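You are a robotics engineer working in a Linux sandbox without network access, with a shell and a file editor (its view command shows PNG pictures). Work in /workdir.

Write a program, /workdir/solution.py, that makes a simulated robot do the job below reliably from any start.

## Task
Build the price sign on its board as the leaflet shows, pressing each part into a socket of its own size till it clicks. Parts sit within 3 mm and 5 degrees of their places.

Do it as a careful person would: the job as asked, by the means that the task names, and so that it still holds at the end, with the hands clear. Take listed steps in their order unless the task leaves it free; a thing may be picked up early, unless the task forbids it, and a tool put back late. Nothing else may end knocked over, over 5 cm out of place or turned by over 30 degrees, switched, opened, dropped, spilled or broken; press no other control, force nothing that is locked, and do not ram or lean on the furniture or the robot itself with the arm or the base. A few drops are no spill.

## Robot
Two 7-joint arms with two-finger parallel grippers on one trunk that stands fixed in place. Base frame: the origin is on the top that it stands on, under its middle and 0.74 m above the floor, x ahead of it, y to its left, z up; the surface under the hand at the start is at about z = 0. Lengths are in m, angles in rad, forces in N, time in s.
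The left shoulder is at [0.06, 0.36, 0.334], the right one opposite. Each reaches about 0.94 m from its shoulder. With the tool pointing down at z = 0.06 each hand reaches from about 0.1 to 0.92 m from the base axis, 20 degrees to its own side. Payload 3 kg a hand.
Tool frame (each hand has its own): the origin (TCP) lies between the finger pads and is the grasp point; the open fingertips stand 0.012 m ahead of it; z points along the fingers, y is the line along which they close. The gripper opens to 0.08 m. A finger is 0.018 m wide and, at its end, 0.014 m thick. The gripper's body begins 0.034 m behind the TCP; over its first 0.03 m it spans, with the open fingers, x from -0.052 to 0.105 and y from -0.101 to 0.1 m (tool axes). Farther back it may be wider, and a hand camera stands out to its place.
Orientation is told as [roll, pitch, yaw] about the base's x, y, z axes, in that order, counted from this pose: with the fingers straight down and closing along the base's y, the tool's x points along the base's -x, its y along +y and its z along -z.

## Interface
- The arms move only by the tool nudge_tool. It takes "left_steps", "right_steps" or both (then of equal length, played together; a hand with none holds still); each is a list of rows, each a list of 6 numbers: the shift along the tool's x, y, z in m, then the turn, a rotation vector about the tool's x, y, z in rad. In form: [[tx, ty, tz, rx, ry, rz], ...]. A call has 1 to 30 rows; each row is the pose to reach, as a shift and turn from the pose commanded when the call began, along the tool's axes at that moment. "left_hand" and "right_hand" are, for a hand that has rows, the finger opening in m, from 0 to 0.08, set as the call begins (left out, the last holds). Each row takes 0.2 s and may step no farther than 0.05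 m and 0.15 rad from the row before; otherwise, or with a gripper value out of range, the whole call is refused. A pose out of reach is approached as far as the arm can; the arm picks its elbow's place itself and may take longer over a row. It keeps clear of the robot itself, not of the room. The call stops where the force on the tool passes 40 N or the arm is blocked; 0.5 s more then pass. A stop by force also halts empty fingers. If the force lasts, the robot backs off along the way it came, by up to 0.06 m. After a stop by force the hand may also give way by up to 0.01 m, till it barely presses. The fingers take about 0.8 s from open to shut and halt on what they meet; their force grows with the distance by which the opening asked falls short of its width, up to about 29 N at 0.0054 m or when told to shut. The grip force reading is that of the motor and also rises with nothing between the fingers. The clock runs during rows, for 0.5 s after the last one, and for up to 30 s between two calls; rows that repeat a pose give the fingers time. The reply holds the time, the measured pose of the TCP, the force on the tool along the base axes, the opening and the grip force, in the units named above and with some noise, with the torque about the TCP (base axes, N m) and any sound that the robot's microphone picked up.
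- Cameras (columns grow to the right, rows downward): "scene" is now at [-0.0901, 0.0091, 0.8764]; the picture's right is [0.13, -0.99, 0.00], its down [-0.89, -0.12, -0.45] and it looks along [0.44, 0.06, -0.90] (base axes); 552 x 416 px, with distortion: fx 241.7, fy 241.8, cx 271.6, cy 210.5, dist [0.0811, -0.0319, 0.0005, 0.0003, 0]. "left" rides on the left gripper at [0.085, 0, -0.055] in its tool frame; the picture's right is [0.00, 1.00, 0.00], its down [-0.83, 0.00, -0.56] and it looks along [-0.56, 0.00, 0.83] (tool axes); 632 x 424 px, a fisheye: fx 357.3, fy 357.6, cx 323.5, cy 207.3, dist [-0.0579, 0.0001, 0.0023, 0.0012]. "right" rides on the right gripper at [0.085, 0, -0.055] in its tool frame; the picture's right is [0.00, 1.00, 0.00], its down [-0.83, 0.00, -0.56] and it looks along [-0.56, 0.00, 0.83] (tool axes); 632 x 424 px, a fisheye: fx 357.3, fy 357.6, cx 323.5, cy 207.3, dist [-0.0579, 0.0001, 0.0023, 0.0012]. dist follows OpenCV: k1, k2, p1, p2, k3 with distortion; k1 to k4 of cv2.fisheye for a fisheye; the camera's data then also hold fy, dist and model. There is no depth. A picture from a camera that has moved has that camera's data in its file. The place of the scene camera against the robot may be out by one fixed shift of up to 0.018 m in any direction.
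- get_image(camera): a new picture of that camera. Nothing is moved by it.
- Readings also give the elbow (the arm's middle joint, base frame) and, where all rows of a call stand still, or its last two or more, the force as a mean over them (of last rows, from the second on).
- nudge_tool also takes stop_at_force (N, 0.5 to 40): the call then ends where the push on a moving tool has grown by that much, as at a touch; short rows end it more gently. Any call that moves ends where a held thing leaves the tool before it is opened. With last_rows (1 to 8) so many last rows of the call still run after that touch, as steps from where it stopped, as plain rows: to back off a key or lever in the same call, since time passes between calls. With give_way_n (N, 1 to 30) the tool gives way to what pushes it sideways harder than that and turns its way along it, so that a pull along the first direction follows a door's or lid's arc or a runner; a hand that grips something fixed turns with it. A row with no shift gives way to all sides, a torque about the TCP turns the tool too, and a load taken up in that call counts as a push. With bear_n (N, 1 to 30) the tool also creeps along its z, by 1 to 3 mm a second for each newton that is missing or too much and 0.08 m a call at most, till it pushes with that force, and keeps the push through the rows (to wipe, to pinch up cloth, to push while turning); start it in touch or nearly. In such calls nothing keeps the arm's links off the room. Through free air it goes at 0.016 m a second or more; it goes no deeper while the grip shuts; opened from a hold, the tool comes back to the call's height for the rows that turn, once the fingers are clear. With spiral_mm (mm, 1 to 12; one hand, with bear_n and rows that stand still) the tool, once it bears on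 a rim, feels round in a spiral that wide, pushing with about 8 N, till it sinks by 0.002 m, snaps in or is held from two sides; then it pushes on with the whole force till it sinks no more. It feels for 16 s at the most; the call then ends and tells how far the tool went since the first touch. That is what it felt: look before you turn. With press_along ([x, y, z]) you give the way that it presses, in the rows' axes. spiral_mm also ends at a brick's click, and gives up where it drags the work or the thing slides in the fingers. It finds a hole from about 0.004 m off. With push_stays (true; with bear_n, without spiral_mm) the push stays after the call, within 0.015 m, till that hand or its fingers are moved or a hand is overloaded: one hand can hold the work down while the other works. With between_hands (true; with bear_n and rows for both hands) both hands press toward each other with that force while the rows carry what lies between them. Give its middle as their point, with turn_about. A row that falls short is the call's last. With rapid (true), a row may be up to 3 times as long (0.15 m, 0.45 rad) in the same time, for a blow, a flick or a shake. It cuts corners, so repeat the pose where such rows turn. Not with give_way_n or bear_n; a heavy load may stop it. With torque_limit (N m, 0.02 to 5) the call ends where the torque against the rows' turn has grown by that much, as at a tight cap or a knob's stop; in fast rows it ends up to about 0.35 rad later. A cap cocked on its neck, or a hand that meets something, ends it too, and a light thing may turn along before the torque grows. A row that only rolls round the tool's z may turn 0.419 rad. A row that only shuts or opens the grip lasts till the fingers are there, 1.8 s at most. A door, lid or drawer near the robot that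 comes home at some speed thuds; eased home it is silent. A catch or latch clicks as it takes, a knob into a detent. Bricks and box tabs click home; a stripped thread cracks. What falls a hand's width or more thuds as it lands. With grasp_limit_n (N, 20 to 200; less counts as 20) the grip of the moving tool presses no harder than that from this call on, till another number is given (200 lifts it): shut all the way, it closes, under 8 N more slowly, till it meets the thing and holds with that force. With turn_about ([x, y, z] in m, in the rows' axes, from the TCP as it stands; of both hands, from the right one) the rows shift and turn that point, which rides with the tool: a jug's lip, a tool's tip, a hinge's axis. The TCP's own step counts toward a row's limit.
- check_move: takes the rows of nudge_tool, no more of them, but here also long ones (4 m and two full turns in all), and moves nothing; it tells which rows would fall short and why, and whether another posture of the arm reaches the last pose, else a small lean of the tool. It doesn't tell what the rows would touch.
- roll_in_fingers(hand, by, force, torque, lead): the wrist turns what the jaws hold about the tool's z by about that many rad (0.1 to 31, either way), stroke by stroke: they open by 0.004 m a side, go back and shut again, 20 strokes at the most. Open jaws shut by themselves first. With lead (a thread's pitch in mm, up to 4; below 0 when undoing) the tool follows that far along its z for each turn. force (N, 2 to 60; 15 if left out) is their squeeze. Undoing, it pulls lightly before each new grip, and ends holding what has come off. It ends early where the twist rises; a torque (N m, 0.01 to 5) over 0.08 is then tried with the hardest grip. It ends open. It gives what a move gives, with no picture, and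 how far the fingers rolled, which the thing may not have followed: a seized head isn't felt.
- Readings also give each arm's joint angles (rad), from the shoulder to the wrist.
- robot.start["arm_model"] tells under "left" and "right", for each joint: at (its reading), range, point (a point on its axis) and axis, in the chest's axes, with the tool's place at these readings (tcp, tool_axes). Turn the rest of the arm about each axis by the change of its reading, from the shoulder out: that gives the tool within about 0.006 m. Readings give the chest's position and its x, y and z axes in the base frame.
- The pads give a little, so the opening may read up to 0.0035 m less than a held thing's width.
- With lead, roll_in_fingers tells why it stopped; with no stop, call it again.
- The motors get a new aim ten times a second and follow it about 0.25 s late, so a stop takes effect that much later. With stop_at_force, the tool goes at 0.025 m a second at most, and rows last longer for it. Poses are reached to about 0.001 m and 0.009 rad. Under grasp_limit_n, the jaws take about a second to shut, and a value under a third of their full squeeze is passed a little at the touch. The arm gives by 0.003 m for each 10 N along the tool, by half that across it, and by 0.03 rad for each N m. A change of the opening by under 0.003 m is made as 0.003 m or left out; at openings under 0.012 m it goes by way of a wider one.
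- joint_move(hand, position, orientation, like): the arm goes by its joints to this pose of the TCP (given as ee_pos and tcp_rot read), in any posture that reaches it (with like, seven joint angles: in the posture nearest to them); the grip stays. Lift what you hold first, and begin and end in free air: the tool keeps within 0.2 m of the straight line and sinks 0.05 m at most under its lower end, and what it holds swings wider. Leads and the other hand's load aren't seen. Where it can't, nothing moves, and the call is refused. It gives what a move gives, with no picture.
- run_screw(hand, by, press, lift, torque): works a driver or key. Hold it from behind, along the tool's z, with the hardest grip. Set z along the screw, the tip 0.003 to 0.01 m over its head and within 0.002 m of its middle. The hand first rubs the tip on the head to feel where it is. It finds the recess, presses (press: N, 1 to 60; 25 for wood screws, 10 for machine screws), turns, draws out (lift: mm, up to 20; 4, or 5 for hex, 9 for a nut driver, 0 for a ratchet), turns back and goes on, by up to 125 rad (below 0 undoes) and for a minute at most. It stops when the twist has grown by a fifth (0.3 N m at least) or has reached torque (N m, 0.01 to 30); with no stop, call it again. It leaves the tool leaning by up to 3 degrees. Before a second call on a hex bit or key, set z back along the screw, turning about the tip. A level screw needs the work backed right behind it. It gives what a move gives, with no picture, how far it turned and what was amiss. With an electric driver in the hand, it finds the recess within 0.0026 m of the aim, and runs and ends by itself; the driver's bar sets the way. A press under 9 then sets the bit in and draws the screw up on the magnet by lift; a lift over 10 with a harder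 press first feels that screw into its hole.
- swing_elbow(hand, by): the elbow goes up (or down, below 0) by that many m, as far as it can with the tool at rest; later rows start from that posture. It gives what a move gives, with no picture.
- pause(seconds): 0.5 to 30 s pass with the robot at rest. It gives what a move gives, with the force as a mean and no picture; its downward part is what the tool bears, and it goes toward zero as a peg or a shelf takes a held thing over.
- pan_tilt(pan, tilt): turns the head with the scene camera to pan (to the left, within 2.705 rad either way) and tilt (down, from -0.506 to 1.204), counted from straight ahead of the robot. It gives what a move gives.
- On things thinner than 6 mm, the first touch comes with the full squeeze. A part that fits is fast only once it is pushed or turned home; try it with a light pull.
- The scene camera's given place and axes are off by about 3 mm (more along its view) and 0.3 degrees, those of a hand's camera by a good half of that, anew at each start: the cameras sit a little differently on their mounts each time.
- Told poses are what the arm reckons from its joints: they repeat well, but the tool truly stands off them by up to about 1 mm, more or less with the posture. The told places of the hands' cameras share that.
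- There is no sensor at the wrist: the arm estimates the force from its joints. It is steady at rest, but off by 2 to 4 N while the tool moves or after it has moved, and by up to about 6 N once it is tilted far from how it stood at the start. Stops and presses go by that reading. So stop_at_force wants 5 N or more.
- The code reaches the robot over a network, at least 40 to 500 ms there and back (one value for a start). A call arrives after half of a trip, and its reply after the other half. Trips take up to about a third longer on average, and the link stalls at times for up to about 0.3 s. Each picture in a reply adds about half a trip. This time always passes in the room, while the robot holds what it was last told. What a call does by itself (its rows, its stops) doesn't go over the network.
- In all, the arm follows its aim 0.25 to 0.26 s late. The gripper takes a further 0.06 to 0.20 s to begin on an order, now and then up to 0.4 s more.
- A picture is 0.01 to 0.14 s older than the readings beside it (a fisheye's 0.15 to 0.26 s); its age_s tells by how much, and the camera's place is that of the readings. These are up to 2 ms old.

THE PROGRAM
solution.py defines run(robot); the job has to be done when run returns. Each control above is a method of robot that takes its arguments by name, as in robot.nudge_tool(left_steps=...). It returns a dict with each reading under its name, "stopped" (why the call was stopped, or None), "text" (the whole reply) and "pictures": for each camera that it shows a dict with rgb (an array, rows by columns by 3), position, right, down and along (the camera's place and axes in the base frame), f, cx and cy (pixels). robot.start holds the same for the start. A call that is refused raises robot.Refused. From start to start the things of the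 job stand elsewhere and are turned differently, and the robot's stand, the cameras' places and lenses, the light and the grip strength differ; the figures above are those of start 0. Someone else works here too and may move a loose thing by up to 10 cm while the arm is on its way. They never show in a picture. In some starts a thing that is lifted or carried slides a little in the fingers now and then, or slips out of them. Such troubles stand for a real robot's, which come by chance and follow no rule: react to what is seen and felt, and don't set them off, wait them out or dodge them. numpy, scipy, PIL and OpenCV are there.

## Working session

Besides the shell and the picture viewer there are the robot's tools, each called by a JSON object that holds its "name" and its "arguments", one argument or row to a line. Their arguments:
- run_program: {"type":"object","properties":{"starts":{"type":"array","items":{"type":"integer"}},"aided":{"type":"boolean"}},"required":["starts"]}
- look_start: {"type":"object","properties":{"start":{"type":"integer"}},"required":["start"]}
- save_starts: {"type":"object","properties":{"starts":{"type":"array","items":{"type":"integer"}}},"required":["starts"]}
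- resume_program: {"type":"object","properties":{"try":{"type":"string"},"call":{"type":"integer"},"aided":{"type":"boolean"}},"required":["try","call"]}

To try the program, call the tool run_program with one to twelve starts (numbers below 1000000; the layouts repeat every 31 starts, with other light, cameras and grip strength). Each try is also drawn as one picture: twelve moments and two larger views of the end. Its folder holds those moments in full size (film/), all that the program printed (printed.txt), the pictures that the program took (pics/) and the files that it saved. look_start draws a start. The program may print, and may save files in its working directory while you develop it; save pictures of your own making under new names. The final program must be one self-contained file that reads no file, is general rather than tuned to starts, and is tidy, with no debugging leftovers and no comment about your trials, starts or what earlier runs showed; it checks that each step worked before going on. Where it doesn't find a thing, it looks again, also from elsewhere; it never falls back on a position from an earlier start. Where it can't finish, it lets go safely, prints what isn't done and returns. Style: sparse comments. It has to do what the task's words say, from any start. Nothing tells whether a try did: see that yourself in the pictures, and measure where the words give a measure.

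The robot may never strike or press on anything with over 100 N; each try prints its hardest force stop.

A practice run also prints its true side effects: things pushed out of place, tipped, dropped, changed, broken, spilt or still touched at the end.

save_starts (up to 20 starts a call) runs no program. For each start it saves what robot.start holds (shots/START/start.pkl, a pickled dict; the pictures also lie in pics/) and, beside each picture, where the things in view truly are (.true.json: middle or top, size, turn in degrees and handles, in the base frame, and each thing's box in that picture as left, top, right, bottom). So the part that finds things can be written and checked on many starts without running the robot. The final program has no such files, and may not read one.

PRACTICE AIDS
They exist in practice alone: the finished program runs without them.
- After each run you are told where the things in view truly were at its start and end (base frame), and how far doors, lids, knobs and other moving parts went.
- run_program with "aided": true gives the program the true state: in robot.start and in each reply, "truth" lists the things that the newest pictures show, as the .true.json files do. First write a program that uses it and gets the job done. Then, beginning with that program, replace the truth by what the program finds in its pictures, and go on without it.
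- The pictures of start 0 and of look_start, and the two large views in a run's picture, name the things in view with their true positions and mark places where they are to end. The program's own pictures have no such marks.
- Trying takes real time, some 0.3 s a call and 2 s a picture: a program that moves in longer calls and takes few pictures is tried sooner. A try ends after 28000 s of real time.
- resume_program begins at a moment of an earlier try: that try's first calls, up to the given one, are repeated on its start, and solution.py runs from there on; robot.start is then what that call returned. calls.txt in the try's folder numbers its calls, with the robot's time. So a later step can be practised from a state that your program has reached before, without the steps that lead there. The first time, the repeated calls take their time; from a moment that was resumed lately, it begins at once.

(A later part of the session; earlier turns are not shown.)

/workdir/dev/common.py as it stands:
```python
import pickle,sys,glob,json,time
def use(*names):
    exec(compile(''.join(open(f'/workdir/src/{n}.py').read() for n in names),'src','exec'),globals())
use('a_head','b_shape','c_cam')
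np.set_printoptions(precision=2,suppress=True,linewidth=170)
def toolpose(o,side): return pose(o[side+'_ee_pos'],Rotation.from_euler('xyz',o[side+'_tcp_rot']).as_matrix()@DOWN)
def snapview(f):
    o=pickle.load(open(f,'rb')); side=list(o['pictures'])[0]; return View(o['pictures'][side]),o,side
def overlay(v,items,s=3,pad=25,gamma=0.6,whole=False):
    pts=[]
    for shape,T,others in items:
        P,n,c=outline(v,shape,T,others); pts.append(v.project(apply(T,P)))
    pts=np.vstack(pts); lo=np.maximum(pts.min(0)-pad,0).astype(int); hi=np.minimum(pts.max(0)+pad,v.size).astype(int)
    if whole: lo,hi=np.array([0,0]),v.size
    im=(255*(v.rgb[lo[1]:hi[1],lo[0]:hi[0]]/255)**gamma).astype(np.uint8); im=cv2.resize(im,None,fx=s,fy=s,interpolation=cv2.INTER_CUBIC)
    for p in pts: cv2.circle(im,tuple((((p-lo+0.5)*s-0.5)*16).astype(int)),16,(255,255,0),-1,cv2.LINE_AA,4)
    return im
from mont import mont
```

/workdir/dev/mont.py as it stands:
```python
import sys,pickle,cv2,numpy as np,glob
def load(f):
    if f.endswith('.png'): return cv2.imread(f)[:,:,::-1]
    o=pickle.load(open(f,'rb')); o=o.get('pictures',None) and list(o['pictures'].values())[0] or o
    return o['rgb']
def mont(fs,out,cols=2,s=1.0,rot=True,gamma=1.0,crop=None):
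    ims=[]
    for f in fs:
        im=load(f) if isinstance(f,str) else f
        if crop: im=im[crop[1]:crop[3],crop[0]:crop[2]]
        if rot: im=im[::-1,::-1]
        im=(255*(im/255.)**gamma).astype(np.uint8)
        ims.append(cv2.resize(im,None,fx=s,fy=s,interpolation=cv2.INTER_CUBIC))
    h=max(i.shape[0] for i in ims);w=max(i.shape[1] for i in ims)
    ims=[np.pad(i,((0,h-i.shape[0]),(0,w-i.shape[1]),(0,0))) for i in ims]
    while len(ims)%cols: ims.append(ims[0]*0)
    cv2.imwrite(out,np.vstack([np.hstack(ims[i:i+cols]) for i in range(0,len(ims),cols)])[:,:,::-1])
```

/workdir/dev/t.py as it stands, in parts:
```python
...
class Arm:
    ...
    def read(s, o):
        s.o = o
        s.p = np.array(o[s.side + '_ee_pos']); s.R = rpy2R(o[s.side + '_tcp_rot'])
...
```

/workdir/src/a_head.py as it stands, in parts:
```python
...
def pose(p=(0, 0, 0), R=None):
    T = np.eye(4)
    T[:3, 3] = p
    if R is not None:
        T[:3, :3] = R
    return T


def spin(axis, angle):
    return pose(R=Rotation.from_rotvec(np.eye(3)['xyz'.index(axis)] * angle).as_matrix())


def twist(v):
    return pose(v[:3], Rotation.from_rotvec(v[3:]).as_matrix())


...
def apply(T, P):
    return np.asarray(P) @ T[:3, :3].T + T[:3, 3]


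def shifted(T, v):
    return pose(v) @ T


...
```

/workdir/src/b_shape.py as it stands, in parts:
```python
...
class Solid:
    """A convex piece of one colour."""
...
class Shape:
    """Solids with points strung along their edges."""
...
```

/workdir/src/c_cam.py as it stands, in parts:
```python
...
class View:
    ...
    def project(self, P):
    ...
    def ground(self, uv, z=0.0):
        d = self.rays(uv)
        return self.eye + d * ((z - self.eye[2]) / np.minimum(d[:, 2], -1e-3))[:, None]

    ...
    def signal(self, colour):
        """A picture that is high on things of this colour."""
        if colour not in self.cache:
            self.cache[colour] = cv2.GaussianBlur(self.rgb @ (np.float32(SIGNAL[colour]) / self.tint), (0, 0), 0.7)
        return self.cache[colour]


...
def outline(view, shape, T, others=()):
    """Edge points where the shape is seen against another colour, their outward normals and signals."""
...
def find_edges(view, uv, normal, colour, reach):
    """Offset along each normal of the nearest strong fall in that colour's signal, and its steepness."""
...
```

View /workdir/start0/pics/000_scene.png

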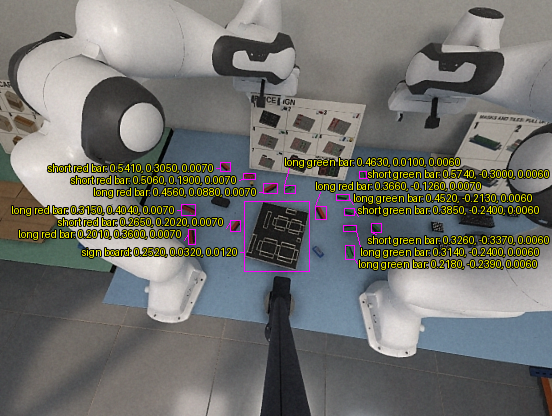

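```bash
cd /workdir; python -c "
import sys; sys.path.insert(0,'dev')
from mont import mont
mont([f'runs/004_start3/snap{i:03d}.pkl' for i in range(15,20)]+['runs/005_start3/snap007.pkl'],'dev/m0.png',2,1)
mont([f'runs/005_start3/snap{i:03d}.pkl' for i in range(8,10)]+[f'runs/007_start3/snap{i:03d}.pkl' for i in range(6,10)],'dev/m1.png',2,1)
"; ls runs/*/; cat shots/3/pics/*scene*.true.json | head -60
```

```text
runs/002_start1/:
pics

runs/004_start3/:
calls.txt
film
film.png
pics
printed.txt
snap000.pkl
snap001.pkl
snap002.pkl
snap003.pkl
snap004.pkl
snap005.pkl
snap006.pkl
snap007.pkl
snap008.pkl
snap009.pkl
snap010.pkl
snap011.pkl
snap012.pkl
snap013.pkl
snap014.pkl
snap015.pkl
snap016.pkl
snap017.pkl
snap018.pkl
snap019.pkl
solution.py

runs/005_start3/:
calls.txt
film
film.png
pics
printed.txt
snap000.pkl
snap001.pkl
snap002.pkl
snap003.pkl
snap004.pkl
snap005.pkl
snap006.pkl
snap007.pkl
snap008.pkl
snap009.pkl
snap010.pkl
snap011.pkl
snap012.pkl
snap013.pkl
snap014.pkl
snap015.pkl
solution.py

runs/006_start3/:
calls.txt
film
film.png
pics
printed.txt
solution.py

runs/007_start3/:
calls.txt
film
film.png
pics
printed.txt
snap000.pkl
snap001.pkl
snap002.pkl
snap003.pkl
snap004.pkl
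snap005.pkl
snap006.pkl
snap007.pkl
snap008.pkl
snap009.pkl
snap010.pkl
solution.py
{"time_s": 0.0, "things": [{"name": "sign board", "centre": [0.325, 0.0, 0.012], "size": [0.24, 0.195, 0.024], "yaw": -90.0, "tilt": 0, "foot_top_z": [0.0, 0.024], "box": [245, 188, 315, 243]}, {"name": "short red bar", "centre": [0.15, 0.197, 0.007], "size": [0.05, 0.014, 0.018], "yaw": -42.0, "tilt": 90, "foot_top_z": [0.0, 0.014], "box": [213, 252, 227, 264]}, {"name": "short red bar", "centre": [0.319, 0.316, 0.007], "size": [0.05, 0.014, 0.018], "yaw": -122.0, "tilt": 90, "foot_top_z": [0.0, 0.014], "box": [187, 205, 200, 215]}, {"name": "short red bar", "centre": [0.303, 0.183, 0.007], "size": [0.05, 0.014, 0.018], "yaw": 23.0, "tilt": 90, "foot_top_z": [0.0, 0.014], "box": [227, 210, 235, 222]}, {"name": "long red bar", "centre": [0.487, 0.026, 0.007], "size": [0.014, 0.064, 0.018], "yaw": 0.0, "tilt": 90, "foot_top_z": [0.0, 0.014], "box": [268, 173, 285, 179]}, {"name": "long red bar", "centre": [0.562, 0.274, 0.007], "size": [0.014, 0.064, 0.018], "yaw": -69.0, "tilt": 90, "foot_top_z": [0.0, 0.014], "box": [212, 150, 220, 163]}, {"name": "long red bar", "centre": [0.435, 0.34, 0.007], "size": [0.014, 0.064, 0.018], "yaw": -58.0, "tilt": 90, "foot_top_z": [0.0, 0.014], "box": [188, 176, 199, 189]}, {"name": "long red bar", "centre": [0.382, 0.187, 0.007], "size": [0.014, 0.064, 0.018], "yaw": 152.0, "tilt": 90, "foot_top_z": [0.0, 0.014], "box": [225, 191, 240, 203]}, {"name": "short green bar", "centre": [0.463, -0.042, 0.006], "size": [0.04, 0.012, 0.018], "yaw": -167.0, "tilt": 90, "foot_top_z": [0.0, 0.012], "box": [291, 178, 297, 187]}, {"name": "short green bar", "centre": [0.316, -0.158, 0.006], "size": [0.04, 0.012, 0.018], "yaw": -161.0, "tilt": 90, "foot_top_z": [0.0,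 0.012], "box": [321, 214, 329, 225]}, {"name": "short green bar", "centre": [0.415, -0.349, 0.006], "size": [0.04, 0.012, 0.018], "yaw": -83.0, "tilt": 90, "foot_top_z": [0.0, 0.012], "box": [371, 196, 383, 202]}, {"name": "long green bar", "centre": [0.18, -0.174, 0.006], "size": [0.012, 0.05, 0.018], "yaw": 103.0, "tilt": 90, "foot_top_z": [0.0, 0.012], "box": [326, 250, 335, 265]}, {"name": "long green bar", "centre": [0.49, -0.113, 0.006], "size": [0.012, 0.05, 0.018], "yaw": 78.0, "tilt": 90, "foot_top_z": [0.0, 0.012], "box": [310, 173, 317, 184]}, {"name": "long green bar", "centre": [0.313, -0.291, 0.006], "size": [0.012, 0.05, 0.018], "yaw": -32.0, "tilt": 90, "foot_top_z": [0.0, 0.012], "box": [356, 218, 370, 229]}, {"name": "long green bar", "centre": [0.368, -0.212, 0.006], "size": [0.012, 0.05, 0.018], "yaw": -79.0, "tilt": 90, "foot_top_z": [0.0, 0.012], "box": [336, 202, 344, 214]}, {"name": "yellow dot", "centre": [0.424, 0.275, 0.007], "size": [0.014, 0.014, 0.018], "yaw": -74.0, "tilt": 90, "foot_top_z": [0.0, 0.014], "box": [207, 184, 213, 188]}]}
```

View /workdir/dev/m0.png

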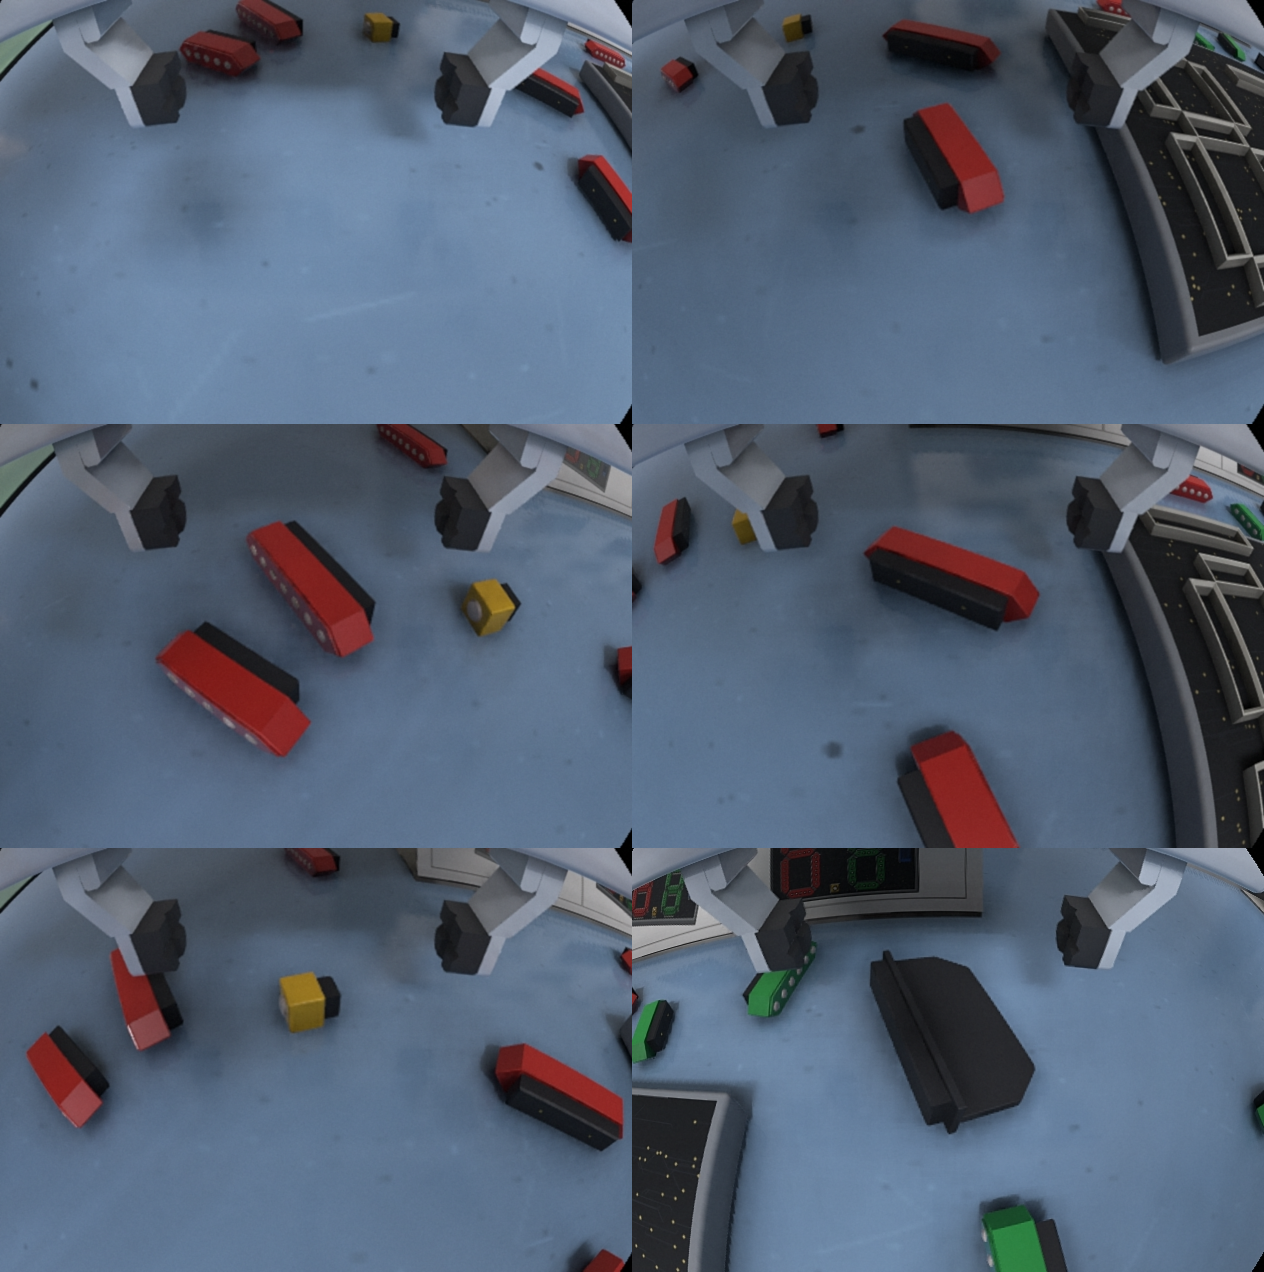

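View /workdir/dev/m1.png

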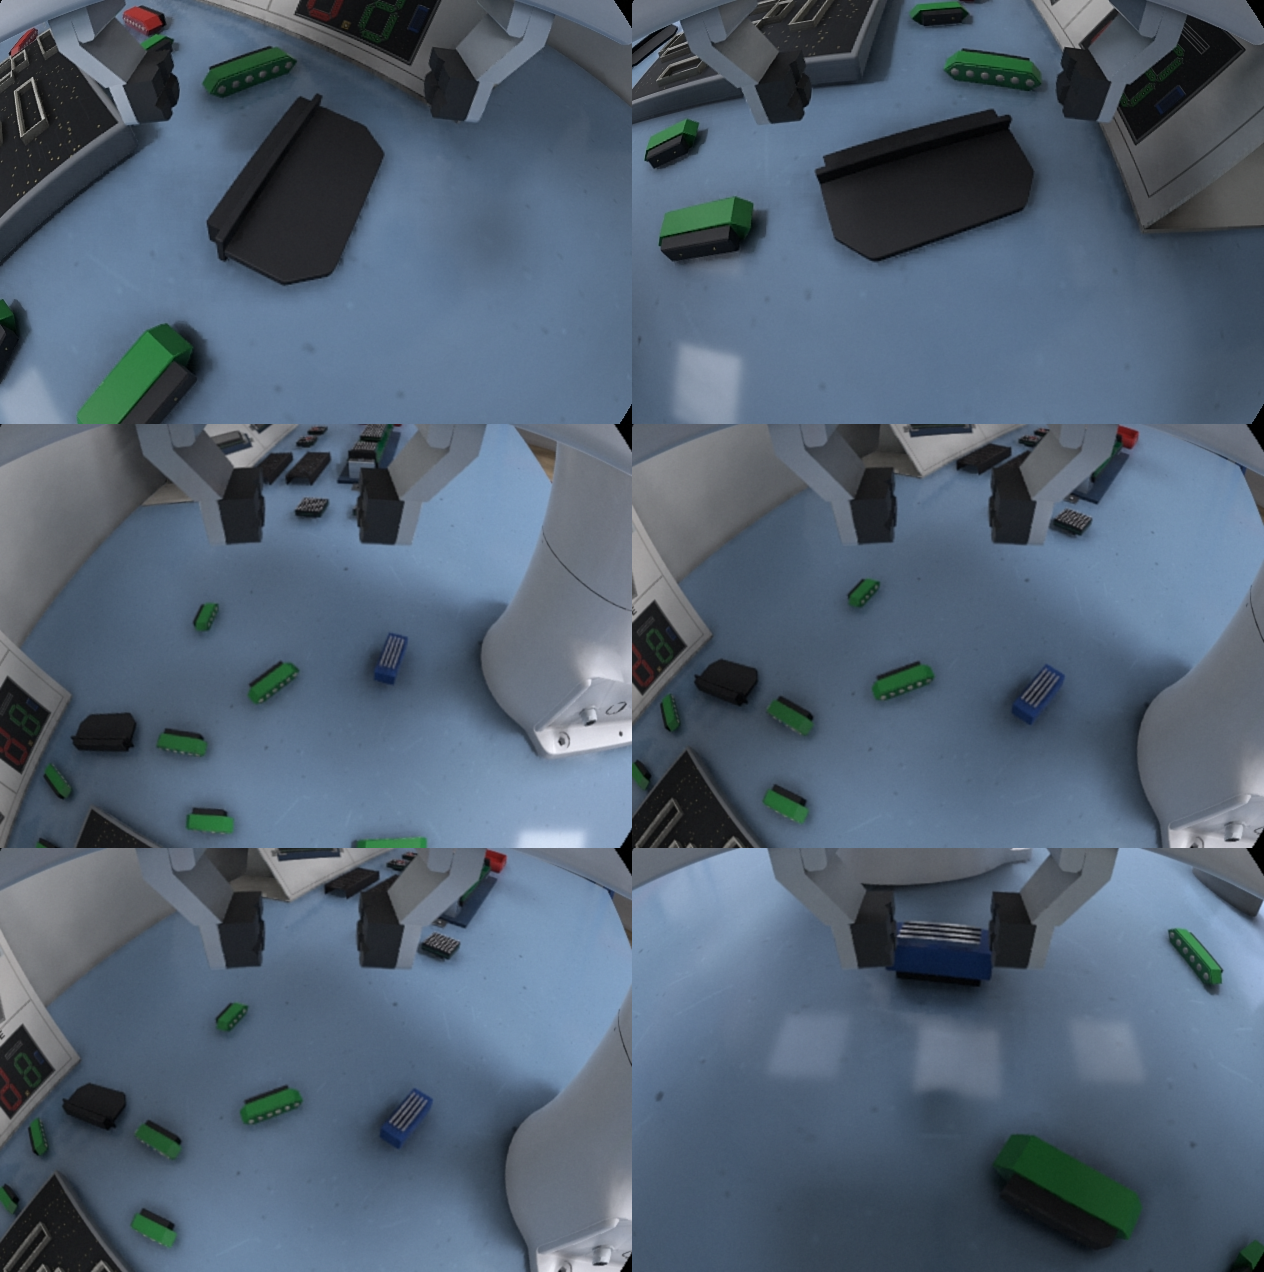

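```bash
cd /workdir; cat runs/004_start3/printed.txt | tail -40; cat runs/005_start3/printed.txt | tail -30; cat dev/fing.py; cat dev/geo.py
```

```text
left_tcp_rot: [-0.002, -0.305, 0.0]
left_force: [1.1, 0.6, 0.8]
left_ft_torque: [-0.14, 0.1, -0.07]
left_gripper_width: 0.0799
left_finger_force: 0.0
left_joint angles: [0.843, -0.244, 0.087, 2.539, -0.351, 0.689, 1.183]
left_elbow: [0.057, 0.3531, 0.6608]
right_ee_pos: [0.422, -0.3352, 0.2987]
right_tcp_rot: [0.0, 0.0, 0.002]
right_force: [0.3, 0.2, 0.1]
right_ft_torque: [-0.02, 0.07, 0.02]
right_gripper_width: 0.0799
right_finger_force: 0.1
right_joint angles: [0.012, -0.539, 0.054, 2.691, 0.035, 0.99, 0.04]
right_elbow: [-0.0323, -0.357, 0.6471]
left joints allow a turn about the tool's z of: [5.236, -0.873]
chest position: [-0.0, 0.0, 0.3339]
chest axes: [[1.0, 0.0, 0.0], [0.0, 1.0, 0.0], [0.0, 0.0, 1.0]]
head pan, tilt: [0.072, 1.122] dict_keys([]) dict_keys(['stopped', 'text', 'time', 'left_ee_pos', 'left_tcp_rot', 'left_force', 'left_ft_torque', 'left_gripper_width', 'left_finger_force', 'left_joint angles', 'left_elbow', 'right_ee_pos', 'right_tcp_rot', 'right_force', 'right_ft_torque', 'right_gripper_width', 'right_finger_force', 'right_joint angles', 'right_elbow', "left joints allow a turn about the tool's z of", 'chest position', 'chest axes', 'head pan, tilt', 'truth', 'pictures'])
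taken
None [0.53   0.1007 0.2399]
None [0.5    0.1005 0.1604]
None [0.4801 0.1002 0.0905]
None [5.301e-01 2.000e-04 2.400e-01]
None [0.5    0.     0.1596]
None [ 4.801e-01 -2.000e-04  8.950e-02]
None [ 0.5298 -0.1003  0.24  ]
None [ 0.5001 -0.0999  0.1598]
None [ 0.4799 -0.0996  0.09  ]
None [ 2.998e-01 -2.000e-04  1.496e-01]
None [0.2901 0.0503 0.0696]
None [0.3699 0.0502 0.0694]
None [ 0.3699 -0.0504  0.0696]
None [ 0.2901 -0.05    0.0699]
[{'name': 'sign board', 'centre': [0.325, 0.0, 0.012], 'size': [0.24, 0.195, 0.024], 'yaw': -90.0, 'tilt': 0, 'foot_top_z': [0.0, 0.024]}, {'name': 'short red bar', 'centre': [0.15, 0.197, 0.007], 'size': [0.05, 0.014, 0.018], 'yaw': -42.0, 'tilt': 90, 'foot_top_z': [0.0, 0.014]}, {'name': 'short red bar', 'centre': [0.319, 0.316, 0.007], 'size': [0.05, 0.014, 0.018], 'yaw': -122.0, 'tilt': 90, 'foot_top_z': [0.0, 0.014]}, {'name': 'short red bar', 'centre': [0.303, 0.183, 0.007], 'size': [0.05, 0.014, 0.018], 'yaw': 23.0, 'tilt': 90, 'foot_top_z': [0.0, 0.014]}, {'name': 'long red bar', 'centre': [0.487, 0.026, 0.007], 'size': [0.014, 0.064, 0.018], 'yaw': 0.0, 'tilt': 90, 'foot_top_z': [0.0, 0.014]}, {'name': 'long red bar', 'centre': [0.562, 0.274, 0.007], 'size': [0.014, 0.064, 0.018], 'yaw': -69.0, 'tilt': 90, 'foot_top_z': [0.0, 0.014]}, {'name': 'long red bar', 'centre': [0.435, 0.34, 0.007], 'size': [0.014, 0.064, 0.018], 'yaw': -58.0, 'tilt': 90, 'foot_top_z': [0.0, 0.014]}, {'name': 'long red bar', 'centre': [0.382, 0.187, 0.007], 'size': [0.014, 0.064, 0.018], 'yaw': 152.0, 'tilt': 90, 'foot_top_z': [0.0, 0.014]}, {'name': 'short green bar', 'centre': [0.463, -0.042, 0.006], 'size': [0.04, 0.012, 0.018], 'yaw': -167.0, 'tilt': 90, 'foot_top_z': [0.0, 0.012]}, {'name': 'short green bar', 'centre': [0.316, -0.158, 0.006], 'size':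 [0.04, 0.012, 0.018], 'yaw': -161.0, 'tilt': 90, 'foot_top_z': [0.0, 0.012]}, {'name': 'short green bar', 'centre': [0.415, -0.349, 0.006], 'size': [0.04, 0.012, 0.018], 'yaw': -83.0, 'tilt': 90, 'foot_top_z': [0.0, 0.012]}, {'name': 'long green bar', 'centre': [0.18, -0.174, 0.006], 'size': [0.012, 0.05, 0.018], 'yaw': 103.0, 'tilt': 90, 'foot_top_z': [0.0, 0.012]}, {'name': 'long green bar', 'centre': [0.49, -0.113, 0.006], 'size': [0.012, 0.05, 0.018], 'yaw': 78.0, 'tilt': 90, 'foot_top_z': [0.0, 0.012]}, {'name': 'long green bar', 'centre': [0.313, -0.291, 0.006], 'size': [0.012, 0.05, 0.018], 'yaw': -32.0, 'tilt': 90, 'foot_top_z': [0.0, 0.012]}, {'name': 'long green bar', 'centre': [0.368, -0.212, 0.006], 'size': [0.012, 0.05, 0.018], 'yaw': -79.0, 'tilt': 90, 'foot_top_z': [0.0, 0.012]}, {'name': 'yellow dot', 'centre': [0.424, 0.275, 0.007], 'size': [0.014, 0.014, 0.018], 'yaw': -74.0, 'tilt': 90, 'foot_top_z': [0.0, 0.014]}]
{'name': 'short red bar', 'centre': [0.319, 0.316, 0.007], 'size': [0.05, 0.014, 0.018], 'yaw': -122.0, 'tilt': 90, 'foot_top_z': [0.0, 0.014]}
{'name': 'short red bar', 'centre': [0.303, 0.183, 0.007], 'size': [0.05, 0.014, 0.018], 'yaw': 23.0, 'tilt': 90, 'foot_top_z': [0.0, 0.014]}
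{'name': 'long red bar', 'centre': [0.435, 0.34, 0.007], 'size': [0.014, 0.064, 0.018], 'yaw': -58.0, 'tilt': 90, 'foot_top_z': [0.0, 0.014]}
{'name': 'long red bar', 'centre': [0.382, 0.187, 0.007], 'size': [0.014, 0.064, 0.018], 'yaw': 152.0, 'tilt': 90, 'foot_top_z': [0.0, 0.014]}
{'name': 'yellow dot', 'centre': [0.424, 0.275, 0.007], 'size': [0.014, 0.014, 0.018], 'yaw': -74.0, 'tilt': 90, 'foot_top_z': [0.0, 0.014]}
right_elbow: [-0.124, -0.1022, 0.4139]
right hand out of reach, approached as far as the arm can: row 1 (row 1: the arm would meet the robot's body; short by 0.044 m and 0.105 rad)
right joints allow a turn about the tool's z of: [0.0, -2.967]
chest position: [-0.0, 0.0, 0.3339]
chest axes: [[1.0, 0.0, 0.0], [0.0, 1.0, 0.0], [0.0, 0.0, 1.0]]
head pan, tilt: [0.072, 1.122]
[{'name': 'sign board', 'centre': [0.325, 0.0, 0.012], 'size': [0.24, 0.195, 0.024], 'yaw': -90.0, 'tilt': 0, 'foot_top_z': [0.0, 0.024]}, {'name': 'yellow dot', 'centre': [0.424, 0.275, 0.007], 'size': [0.014, 0.014, 0.018], 'yaw': -74.0, 'tilt': 90, 'foot_top_z': [0.0, 0.014]}]
time: 54.8
left_ee_pos: [0.4503, 0.3501, 0.2502]
left_tcp_rot: [0.0, -0.002, -0.002]
left_force: [-0.8, 0.1, 1.2]
left_ft_torque: [0.02, -0.09, 0.02]
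left_gripper_width: 0.0799
left_finger_force: 0.0
left_joint angles: [0.602, -0.429, -0.592, 2.674, -0.312, 0.853, 0.262]
left_elbow: [0.029, 0.437, 0.65]
right_ee_pos: [0.3079, -0.284, 0.1175]
right_tcp_rot: [0.002, -0.002, 0.005]
right_force: [1.1, 0.6, -1.1]
right_ft_torque: [0.08, -0.03, 0.1]
right_gripper_width: 0.0799
right_finger_force: 0.0
right_joint angles: [-0.686, -1.321, 1.548, 3.033, 1.524, 1.326, -0.581]
right_elbow: [-0.124, -0.1022, 0.4139]
right hand out of reach, approached as far as the arm can: row 1 (row 1: the arm would meet the robot's body; short by 0.029 m and 0.122 rad)
right joints allow a turn about the tool's z of: [0.0, -2.967]
chest position: [-0.0, 0.0, 0.3339]
chest axes: [[1.0, 0.0, 0.0], [0.0, 1.0, 0.0], [0.0, 0.0, 1.0]]
head pan, tilt: [0.072, 1.122]
[{'name': 'sign board', 'centre': [0.325, 0.0, 0.012], 'size': [0.24, 0.195, 0.024], 'yaw': -90.0, 'tilt': 0, 'foot_top_z': [0.0, 0.024]}, {'name': 'yellow dot', 'centre': [0.424, 0.275, 0.007], 'size': [0.014, 0.014, 0.018], 'yaw': -74.0, 'tilt': 90, 'foot_top_z': [0.0, 0.014]}]
import pickle,sys
src=''.join(open(f'src/{n}.py').read() for n in ('a_head','b_shape','c_cam')); exec(src)
np.set_printoptions(precision=2,suppress=True,linewidth=150)
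def toolpose(o,side): return pose(o[side+'_ee_pos'],Rotation.from_euler('xyz',o[side+'_tcp_rot']).as_matrix()@DOWN)
ims=[]
for i in range(12):
    s=pickle.load(open(f'shots/{i}/start.pkl','rb'))
    for side in ('left','right'):
        v=View(s['pictures'][side]); M=inv(toolpose(s,side))@v.T
        nom=aimed([0.085,0,-0.055],[-0.56,0,0.8285],[0,1,0])
        print(i,side,untwist(inv(nom)@M)*1e3,v.size,v.pic['f'],v.pic['cx'],v.pic['cy'],v.pic['dist'],s[side+'_gripper_width'])
        v.T=nom
        X,Y=np.meshgrid(np.arange(-60,60,0.2)*MM,np.arange(-25,20,0.2)*MM); P=np.stack([X*0+0.0087,X,-Y],-1)
        uv=v.project(P).astype(np.float32); im=cv2.remap(v.pic['rgb'],uv[...,0],uv[...,1],cv2.INTER_CUBIC)
        for y in (-40,40): cv2.line(im,(int((y+60)/0.2),0),(int((y+60)/0.2),225),(255,255,0))
        cv2.line(im,(0,int(13/0.2)),(600,int(13/0.2)),(255,255,0))
        ims.append(im)
cv2.imwrite('dev/m0.png',np.vstack([np.hstack(ims[i:i+3]) for i in range(0,18,3)])[:,:,::-1])
import numpy as np, cv2, pickle
def pic(f):
    o=pickle.load(open(f,'rb')); return list(o['pictures'].values())[0]
def project(c,P):
    P=np.asarray(P,float); sh=P.shape[:-1]
    Rm=np.array([c['right'],c['down'],c['along']]); q=(P.reshape(-1,3)-c['position'])@Rm.T
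    k=c['dist']
    if c['model']=='fisheye':
        r=np.hypot(q[:,0],q[:,1])+1e-12; t=np.arctan2(r,q[:,2]); t2=t*t
        td=t*(1+t2*(k[0]+t2*(k[1]+t2*(k[2]+t2*k[3]))))
        x,y=q[:,0]*td/r,q[:,1]*td/r
    else:
        x,y=q[:,0]/q[:,2],q[:,1]/q[:,2]; r2=x*x+y*y; g=1+r2*(k[0]+r2*(k[1]+r2*k[4]))
        x,y=x*g+2*k[2]*x*y+k[3]*(r2+2*x*x),y*g+k[2]*(r2+2*y*y)+2*k[3]*x*y
    return np.stack([c['f']*x+c['cx'],c['fy']*y+c['cy']],-1).reshape(*sh,2)
def ortho(c,o,ex,ey,xs,ys):
    X,Y=np.meshgrid(xs,ys); P=np.array(o)+X[...,None]*np.array(ex)+Y[...,None]*np.array(ey)
    uv=project(c,P).astype(np.float32)
    return cv2.remap(c['rgb'],uv[...,0],uv[...,1],cv2.INTER_CUBIC)
```

```bash
cd /workdir; cat > dev/dims.py <<'EOF'
from common import *
def prism(xy,z,colour): return Solid(np.array([(x,y,h) for x,y in xy for h in z])*MM,colour)
def bar(colour):
    def f(L,W,tip,fl,fw,zf,H):
        a,b=L/2,W/2
        return [prism([(-a,0),(a,0)]+[(s*(a-tip),t*b) for s in(-1,1) for t in(-1,1)],(zf,H),colour),box(fl,fw,(0,zf),'black')]
    return f
def cube(colour):
    return lambda L,W,fl,fw,zf,H:[box(L,W,(zf,H),colour),box(fl,fw,(0,zf),'black')]
def visor(fl,fw,zf,L,W,zt,L2,t,H,cx,cz):
    fin=Solid(np.array([(s*x,y,z) for s in(-1,1) for x,z in((L2/2,zt),(L2/2,H-cz),(L2/2-cx,H)) for y in(-t/2,t/2)])*MM,'black')
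    return [box(fl,fw,(0,zf),'black'),box(L,W,(zf,zt),'black'),fin]
def joint(model,p,items,free,sig,reaches=(6,4,3,2,2,2)):
    p=np.array(p,float); p0=p.copy()
    for reach in reaches:
        sh=Shape(model(*p),0.7*MM); A=[];b=[];W=[]
        n=len(p)+6*len(items)
        for k,(v,T) in enumerate(items):
            P,nn,c=outline(v,sh,T); uv=v.project(apply(T,P)); off,st=find_edges(v,uv,nn,c,reach)
            # nearest vertex pair interpolation
            J=np.zeros((len(P),n))
            for j in range(6):
                e=np.zeros(6); e[j]=1e-5
                J[:,len(p)+6*k+j]=((v.project(apply(shifted(T,e[:3])@twist(np.r_[0,0,0,e[3:]]),P))-uv)*nn).sum(1)/1e-5
            E=[(si,i,j) for si,s in enumerate(sh.solids) for i,j in itertools.combinations(range(len(s.V)),2)]
            Aa=np.array([sh.solids[si].V[i] for si,i,j in E]);Bb=np.array([sh.solids[si].V[j] for si,i,j in E])
            t=np.clip(np.einsum('pek,ek->pe',P[:,None]-Aa,Bb-Aa)/((Bb-Aa)**2).sum(1),0,1)
            d=np.linalg.norm(Aa+t[...,None]*(Bb-Aa)-P[:,None],axis=2); e=d.argmin(1); t=t[np.arange(len(P)),e]
            for j in range(len(p)):
                q=p.copy(); q[j]+=0.01; S=model(*q)
                A2=np.array([S[si].V[i] for si,i,_ in E]);B2=np.array([S[si].V[i] for si,_,i in E])
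                J[:,j]=((v.project(apply(T,A2[e]+t[:,None]*(B2-A2)[e]))-uv)*nn).sum(1)/0.01
            A.append(J);b.append(off);W.append(np.clip(st/0.04,0,1)**2/(1+(off/(reach/2))**2)**2)
        A,b,W=np.vstack(A),np.concatenate(b),np.concatenate(W)
        s=np.r_[np.maximum(free,1e-6),np.tile(sig,len(items))]
        H=A.T@(A*W[:,None])+np.diag(s**-2.); x=np.linalg.solve(H,A.T@(W*b)-np.r_[p-p0,np.zeros(6*len(items))]/s**2)
        p+=x[:len(p)]
        items=[(v,shifted(T,y[:3])@twist(np.r_[0,0,0,y[3:]])) for (v,T),y in zip(items,x[len(p):].reshape(-1,6))]
    print('p',p,'sd',np.sqrt(np.diag(np.linalg.inv(H)))[:len(p)],'rms',np.sqrt((W*b*b).sum()/W.sum()).round(2))
    return p,items,Shape(model(*p))
def lying(c,yaw,H=18): return pose(c)@spin('z',np.radians(yaw))@spin('x',np.pi/2)@pose([0,0,-H/2*MM])
def init(model,p,f,c,yaw,H=18):
    v=snapview(f)[0]; sh=Shape(model(*p))
    fs=[fit(v,sh,lying(c,yaw+a,H),[3e-3,3e-3,5e-4,1e-3,1e-3,0.05],frame=pose(c),reaches=(12,8,5,3,2)) for a in (0,90,180,270)]
    print(f[-11:],[round(x.score,2) for x in fs]); return v,max(fs,key=lambda x:x.score).T
A='runs/004_start3/snap%03d.pkl';B='runs/005_start3/snap%03d.pkl';C='runs/007_start3/snap%03d.pkl'
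if __name__=='__main__':
    ims=[]; sig=[1e-3,1e-3,1e-3,0.003,0.02,0.003]
    for model,p,free,obs in (
      (bar('red'),[64,14,7,48,11,6,18],[1,0,1,2,1,1,1],[(A%17,[0.435,0.34,0.007],-58),(A%18,[0.382,0.187,0.007],152),(A%19,[0.382,0.187,0.007],152),(A%16,[0.382,0.187,0.007],152)]),
      (bar('red'),[50,14,7,34,11,6,18],[1,0,1,2,1,1,1],[(A%17,[0.319,0.316,0.007],-122),(A%16,[0.303,0.183,0.007],23),(A%19,[0.319,0.316,0.007],-122)]),
      (cube('yellow'),[14,14,10,10,6,18],[1,0,1,1,1,1],[(A%17,[0.424,0.275,0.007],-74),(A%19,[0.424,0.275,0.007],-74)]),
      (bar('green'),[50,12,6,36,9,6,18],[1,0,1,2,1,1,1],[(B%8,[0.368,-0.212,0.006],-79),(B%9,[0.368,-0.212,0.006],-79),(B%9,[0.49,-0.113,0.006],78),(B%8,[0.49,-0.113,0.006],78),(C%9,[0.313,-0.291,0.006],-32)]),
      ):
        items=[init(model,p,*o) for o in obs]
        p,items,sh=joint(model,p,items,free,sig)
        for v,T in items: print((apply(T,[0,0,0.009])*1e3), T[2,:3])
        ims+=[overlay(v,[(sh,T,())],s=2,pad=12) for v,T in items]
    mont(ims,'dev/m0.png',4,1,rot=False)
EOF
python dev/dims.py
```

```text
snap017.pkl [np.float64(0.03), np.float64(0.53), np.float64(0.02), np.float64(0.9)]
snap018.pkl [np.float64(0.03), np.float64(0.3), np.float64(0.04), np.float64(0.84)]
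snap019.pkl [np.float64(0.04), np.float64(0.31), np.float64(0.03), np.float64(0.85)]
snap016.pkl [np.float64(0.09), np.float64(0.24), np.float64(0.07), np.float64(0.57)]
p [64.68 14.    7.02 48.69 12.04  5.46 17.41] sd [0.24 0.   0.11 0.2  0.11 0.08 0.1 ] rms 0.26
[435.14 338.77   8.44] [0.02 1.   0.02]
[384.62 184.41   7.04] [ 0.  1. -0.]
[383.8  182.82   7.12] [-0.01  1.    0.  ]
[385.48 183.94   7.65] [ 0.    1.   -0.01]
snap017.pkl [0.0, 0.0, 0.0, 0.0]
snap016.pkl [np.float64(0.9), np.float64(0.07), np.float64(0.26), np.float64(0.06)]
snap019.pkl [np.float64(0.0), 0.0, np.float64(0.0), np.float64(0.0)]
p [50.32 14.    7.08 33.84 11.44  6.11 18.09] sd [0.42 0.   0.2  0.38 0.31 0.11 0.17] rms 0.24
[319. 316.   7.] [0. 1. 0.]
[303.62 180.39   7.94] [0. 1. 0.]
[319.02 315.91   6.95] [-0.  1.  0.]Traceback (most recent call last):
  File "/workdir/dev/dims.py", line 58, in <module>
    ims+=[overlay(v,[(sh,T,())],s=2,pad=12) for v,T in items]
          ~~~~~~~^^^^^^^^^^^^^^^^^^^^^^^^^^
  File "/workdir/dev/common.py", line 13, in overlay
    pts=np.vstack(pts); lo=np.maximum(pts.min(0)-pad,0).astype(int); hi=np.minimum(pts.max(0)+pad,v.size).astype(int)
                                      ~~~~~~~^^^
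    return umr_minimum(a, axis, None, out, keepdims, initial, where)
ValueError: zero-size array to reduction operation minimum which has no identity
```

```bash
cd /workdir; python - <<'EOF'
import re
s=open('dev/dims.py').read()
s=s.replace("[(A%17,[0.319,0.316,0.007],-122),(A%16,[0.303,0.183,0.007],23),(A%19,[0.319,0.316,0.007],-122)]","[(A%16,[0.303,0.183,0.007],23),(A%15,[0.303,0.183,0.007],23)]")
s=s.replace("[round(x.score,2) for x in fs]","np.array([x.score for x in fs])")
open('dev/dims.py','w').write(s)
EOF
python dev/dims.py
```

```text
snap017.pkl [0.03 0.53 0.02 0.9 ]
snap018.pkl [0.03 0.3  0.04 0.84]
snap019.pkl [0.04 0.31 0.03 0.85]
snap016.pkl [0.09 0.24 0.07 0.57]
p [64.68 14.    7.02 48.69 12.04  5.46 17.41] sd [0.24 0.   0.11 0.2  0.11 0.08 0.1 ] rms 0.26
[435.14 338.77   8.44] [0.02 1.   0.02]
[384.62 184.41   7.04] [ 0.  1. -0.]
[383.8  182.82   7.12] [-0.01  1.    0.  ]
[385.48 183.94   7.65] [ 0.    1.   -0.01]
snap016.pkl [0.9  0.07 0.26 0.06]
snap015.pkl [0.53 0.11 0.45 0.13]
p [50.8  14.    7.32 33.83 13.27  5.87 18.19] sd [0.32 0.   0.2  0.23 0.17 0.11 0.15] rms 0.28
[304.63 180.36   7.03] [0.01 1.   0.01]
[302.29 180.84   7.87] [-0.  1. -0.]
snap017.pkl [0.47 0.53 0.42 0.79]
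snap019.pkl [0.41 0.6  0.4  0.73]
p [13.79 14.   10.41 10.38  6.11 17.81] sd [0.14 0.   0.2  0.24 0.1  0.14] rms 0.25
[427.05 270.41   5.04] [-0.  1.  0.]
[427.72 273.25   5.38] [ 0.  1. -0.]
snap008.pkl [0.06 0.03 0.07 0.89]
snap009.pkl [0.12 0.32 0.09 0.86]
snap009.pkl [0.12 0.42 0.14 0.93]
snap008.pkl [0.13 0.64 0.17 0.94]
snap009.pkl [0.04 0.26 0.02 0.74]
p [50.49 12.    5.93 36.49  9.24  6.01 17.96] sd [0.17 0.   0.12 0.17 0.15 0.09 0.1 ] rms 0.26
[ 365.97 -208.36    6.85] [-0.    1.   -0.01]
[ 363.39 -208.66    5.79] [ 0.    1.   -0.01]
[ 487.44 -107.16    6.25] [0.   1.   0.01]
[ 490.2  -106.05    5.71] [0.01 1.   0.01]
[ 314.33 -290.7     5.52] [ 0.01  1.   -0.  ]
```

View /workdir/dev/m0.png

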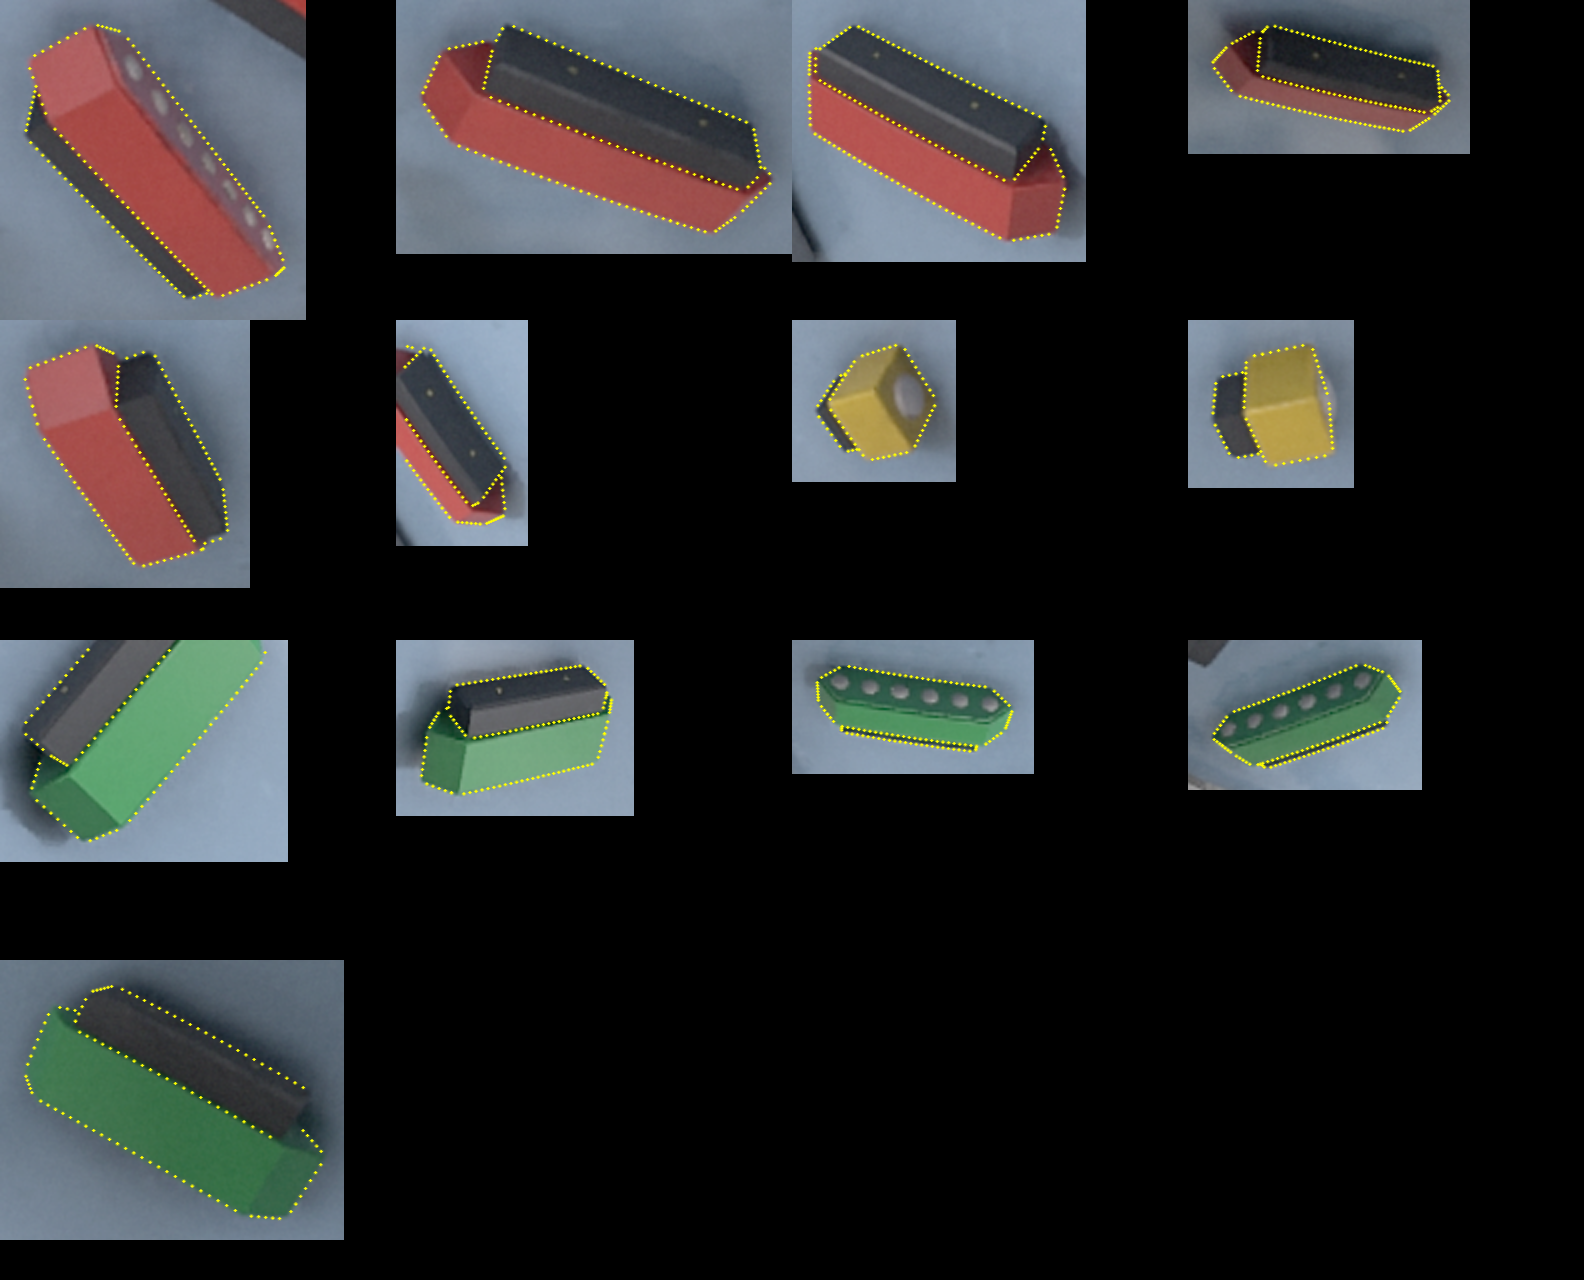

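```bash
cd /workdir; cat > dev/dims2.py <<'EOF'
from dims import *
p=[68,12,6,74,16,8,74,2,40,12,12]
def blob(v,seed):
    s=v.signal('black'); m=(s>-0.75).astype(np.uint8); n,lab=cv2.connectedComponents(m)
    uv=np.argwhere(lab==lab[seed[1],seed[0]])[:,::-1]; return v.ground(uv,0.006)
items=[]
sh=Shape(visor(*p))
for f,seed in ((B%7,(632-(960-632),424-(1040-848))),(B%8,(632-300,424-200)),(B%9,(632-(930-632),424-200))):
    v=snapview(f)[0]; G=blob(v,seed); c=G.mean(0); w,E=np.linalg.eigh(np.cov(G[:,:2].T)); yaw=np.arctan2(E[1,1],E[0,1])
    print(c,np.ptp(G[:,:2]@E,axis=0)*1e3)
    fs=[fit(v,sh,pose(c)@spin('z',yaw+a)@spin('x',np.radians(103))@pose([0,0,-0.02]),[5e-3,5e-3,5e-4,1e-3,1e-3,0.1],frame=pose(c),reaches=(20,12,8,5,3,2)) for a in (0,np.pi)]
    print([x.score for x in fs]); items.append((v,max(fs,key=lambda x:x.score).T))
p,items,sh=joint(visor,p,items,[3,1,1,4,3,1,4,1,5,5,5],[1e-3,1e-3,5e-4,0.02,0.01,0.01],reaches=(14,12,10,8,6,4,3,2,2,2))
for v,T in items: print(T[:3,3]*1e3,np.degrees(np.arcsin(T[2,:3])),apply(T,sh.V)[:,2].min()*1e3)
ims=[overlay(v,[(sh,T,())],s=3,pad=12,gamma=0.5) for v,T in items]
v=snapview(C%9)[0]; G=v.ground([[632-(940-632),424-(955-848)]],0.012)[0]; print(G)
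m=cube('blue'); q=[44,18,36,14,6,18]; sh=Shape(m(*q))
fs=[fit(v,sh,pose([G[0],G[1],0])@spin('z',a),[5e-3,5e-3,5e-4,1e-3,1e-3,0.1],reaches=(20,12,8,5,3,2)) for a in np.arange(0,3.1,0.3)]
T=max(fs,key=lambda x:x.score).T
q,it,sh=joint(m,q,[(v,T)],[0,0,2,1,1,1],[1e-3,1e-3,5e-4,0.002,0.002,0.01])
ims.append(overlay(v,[(sh,it[0][1],())],s=4))
mont(ims,'dev/m0.png',2,1,rot=False)
EOF
python dev/dims2.py
```

```text
[ 0.45 -0.19  0.01] [43.   92.32]
[np.float64(0.23477281569338188), np.float64(0.4442824068155696)]
[ 0.45 -0.19  0.01] [51.11 93.67]
[np.float64(0.31693015436828104), np.float64(0.43756292300413824)]
[ 0.45 -0.19  0.01] [56.52 86.14]
[np.float64(0.15786727725278987), np.float64(0.6078886307552923)]
p [66.77 12.08  5.85 74.47 15.63  8.35 74.76  3.29 40.94  9.96 11.75] sd [0.26 0.25 0.09 0.27 0.3  0.1  0.29 0.26 0.14 0.11 0.13] rms 0.18
[ 450.05 -168.12   12.88] [-0.02 80.07 -9.93] 3.7256106023612743
[ 448.52 -169.2    12.86] [  0.08  79.82 -10.18] 3.6463435156177826
[ 448.3  -170.64   12.42] [ 0.36 80.82 -9.18] 3.135101300841837
[ 0.22 -0.33  0.01]
p [44.   18.   36.63 14.    6.57 17.05] sd [0.   0.   0.39 0.72 0.34 0.31] rms 0.34
```

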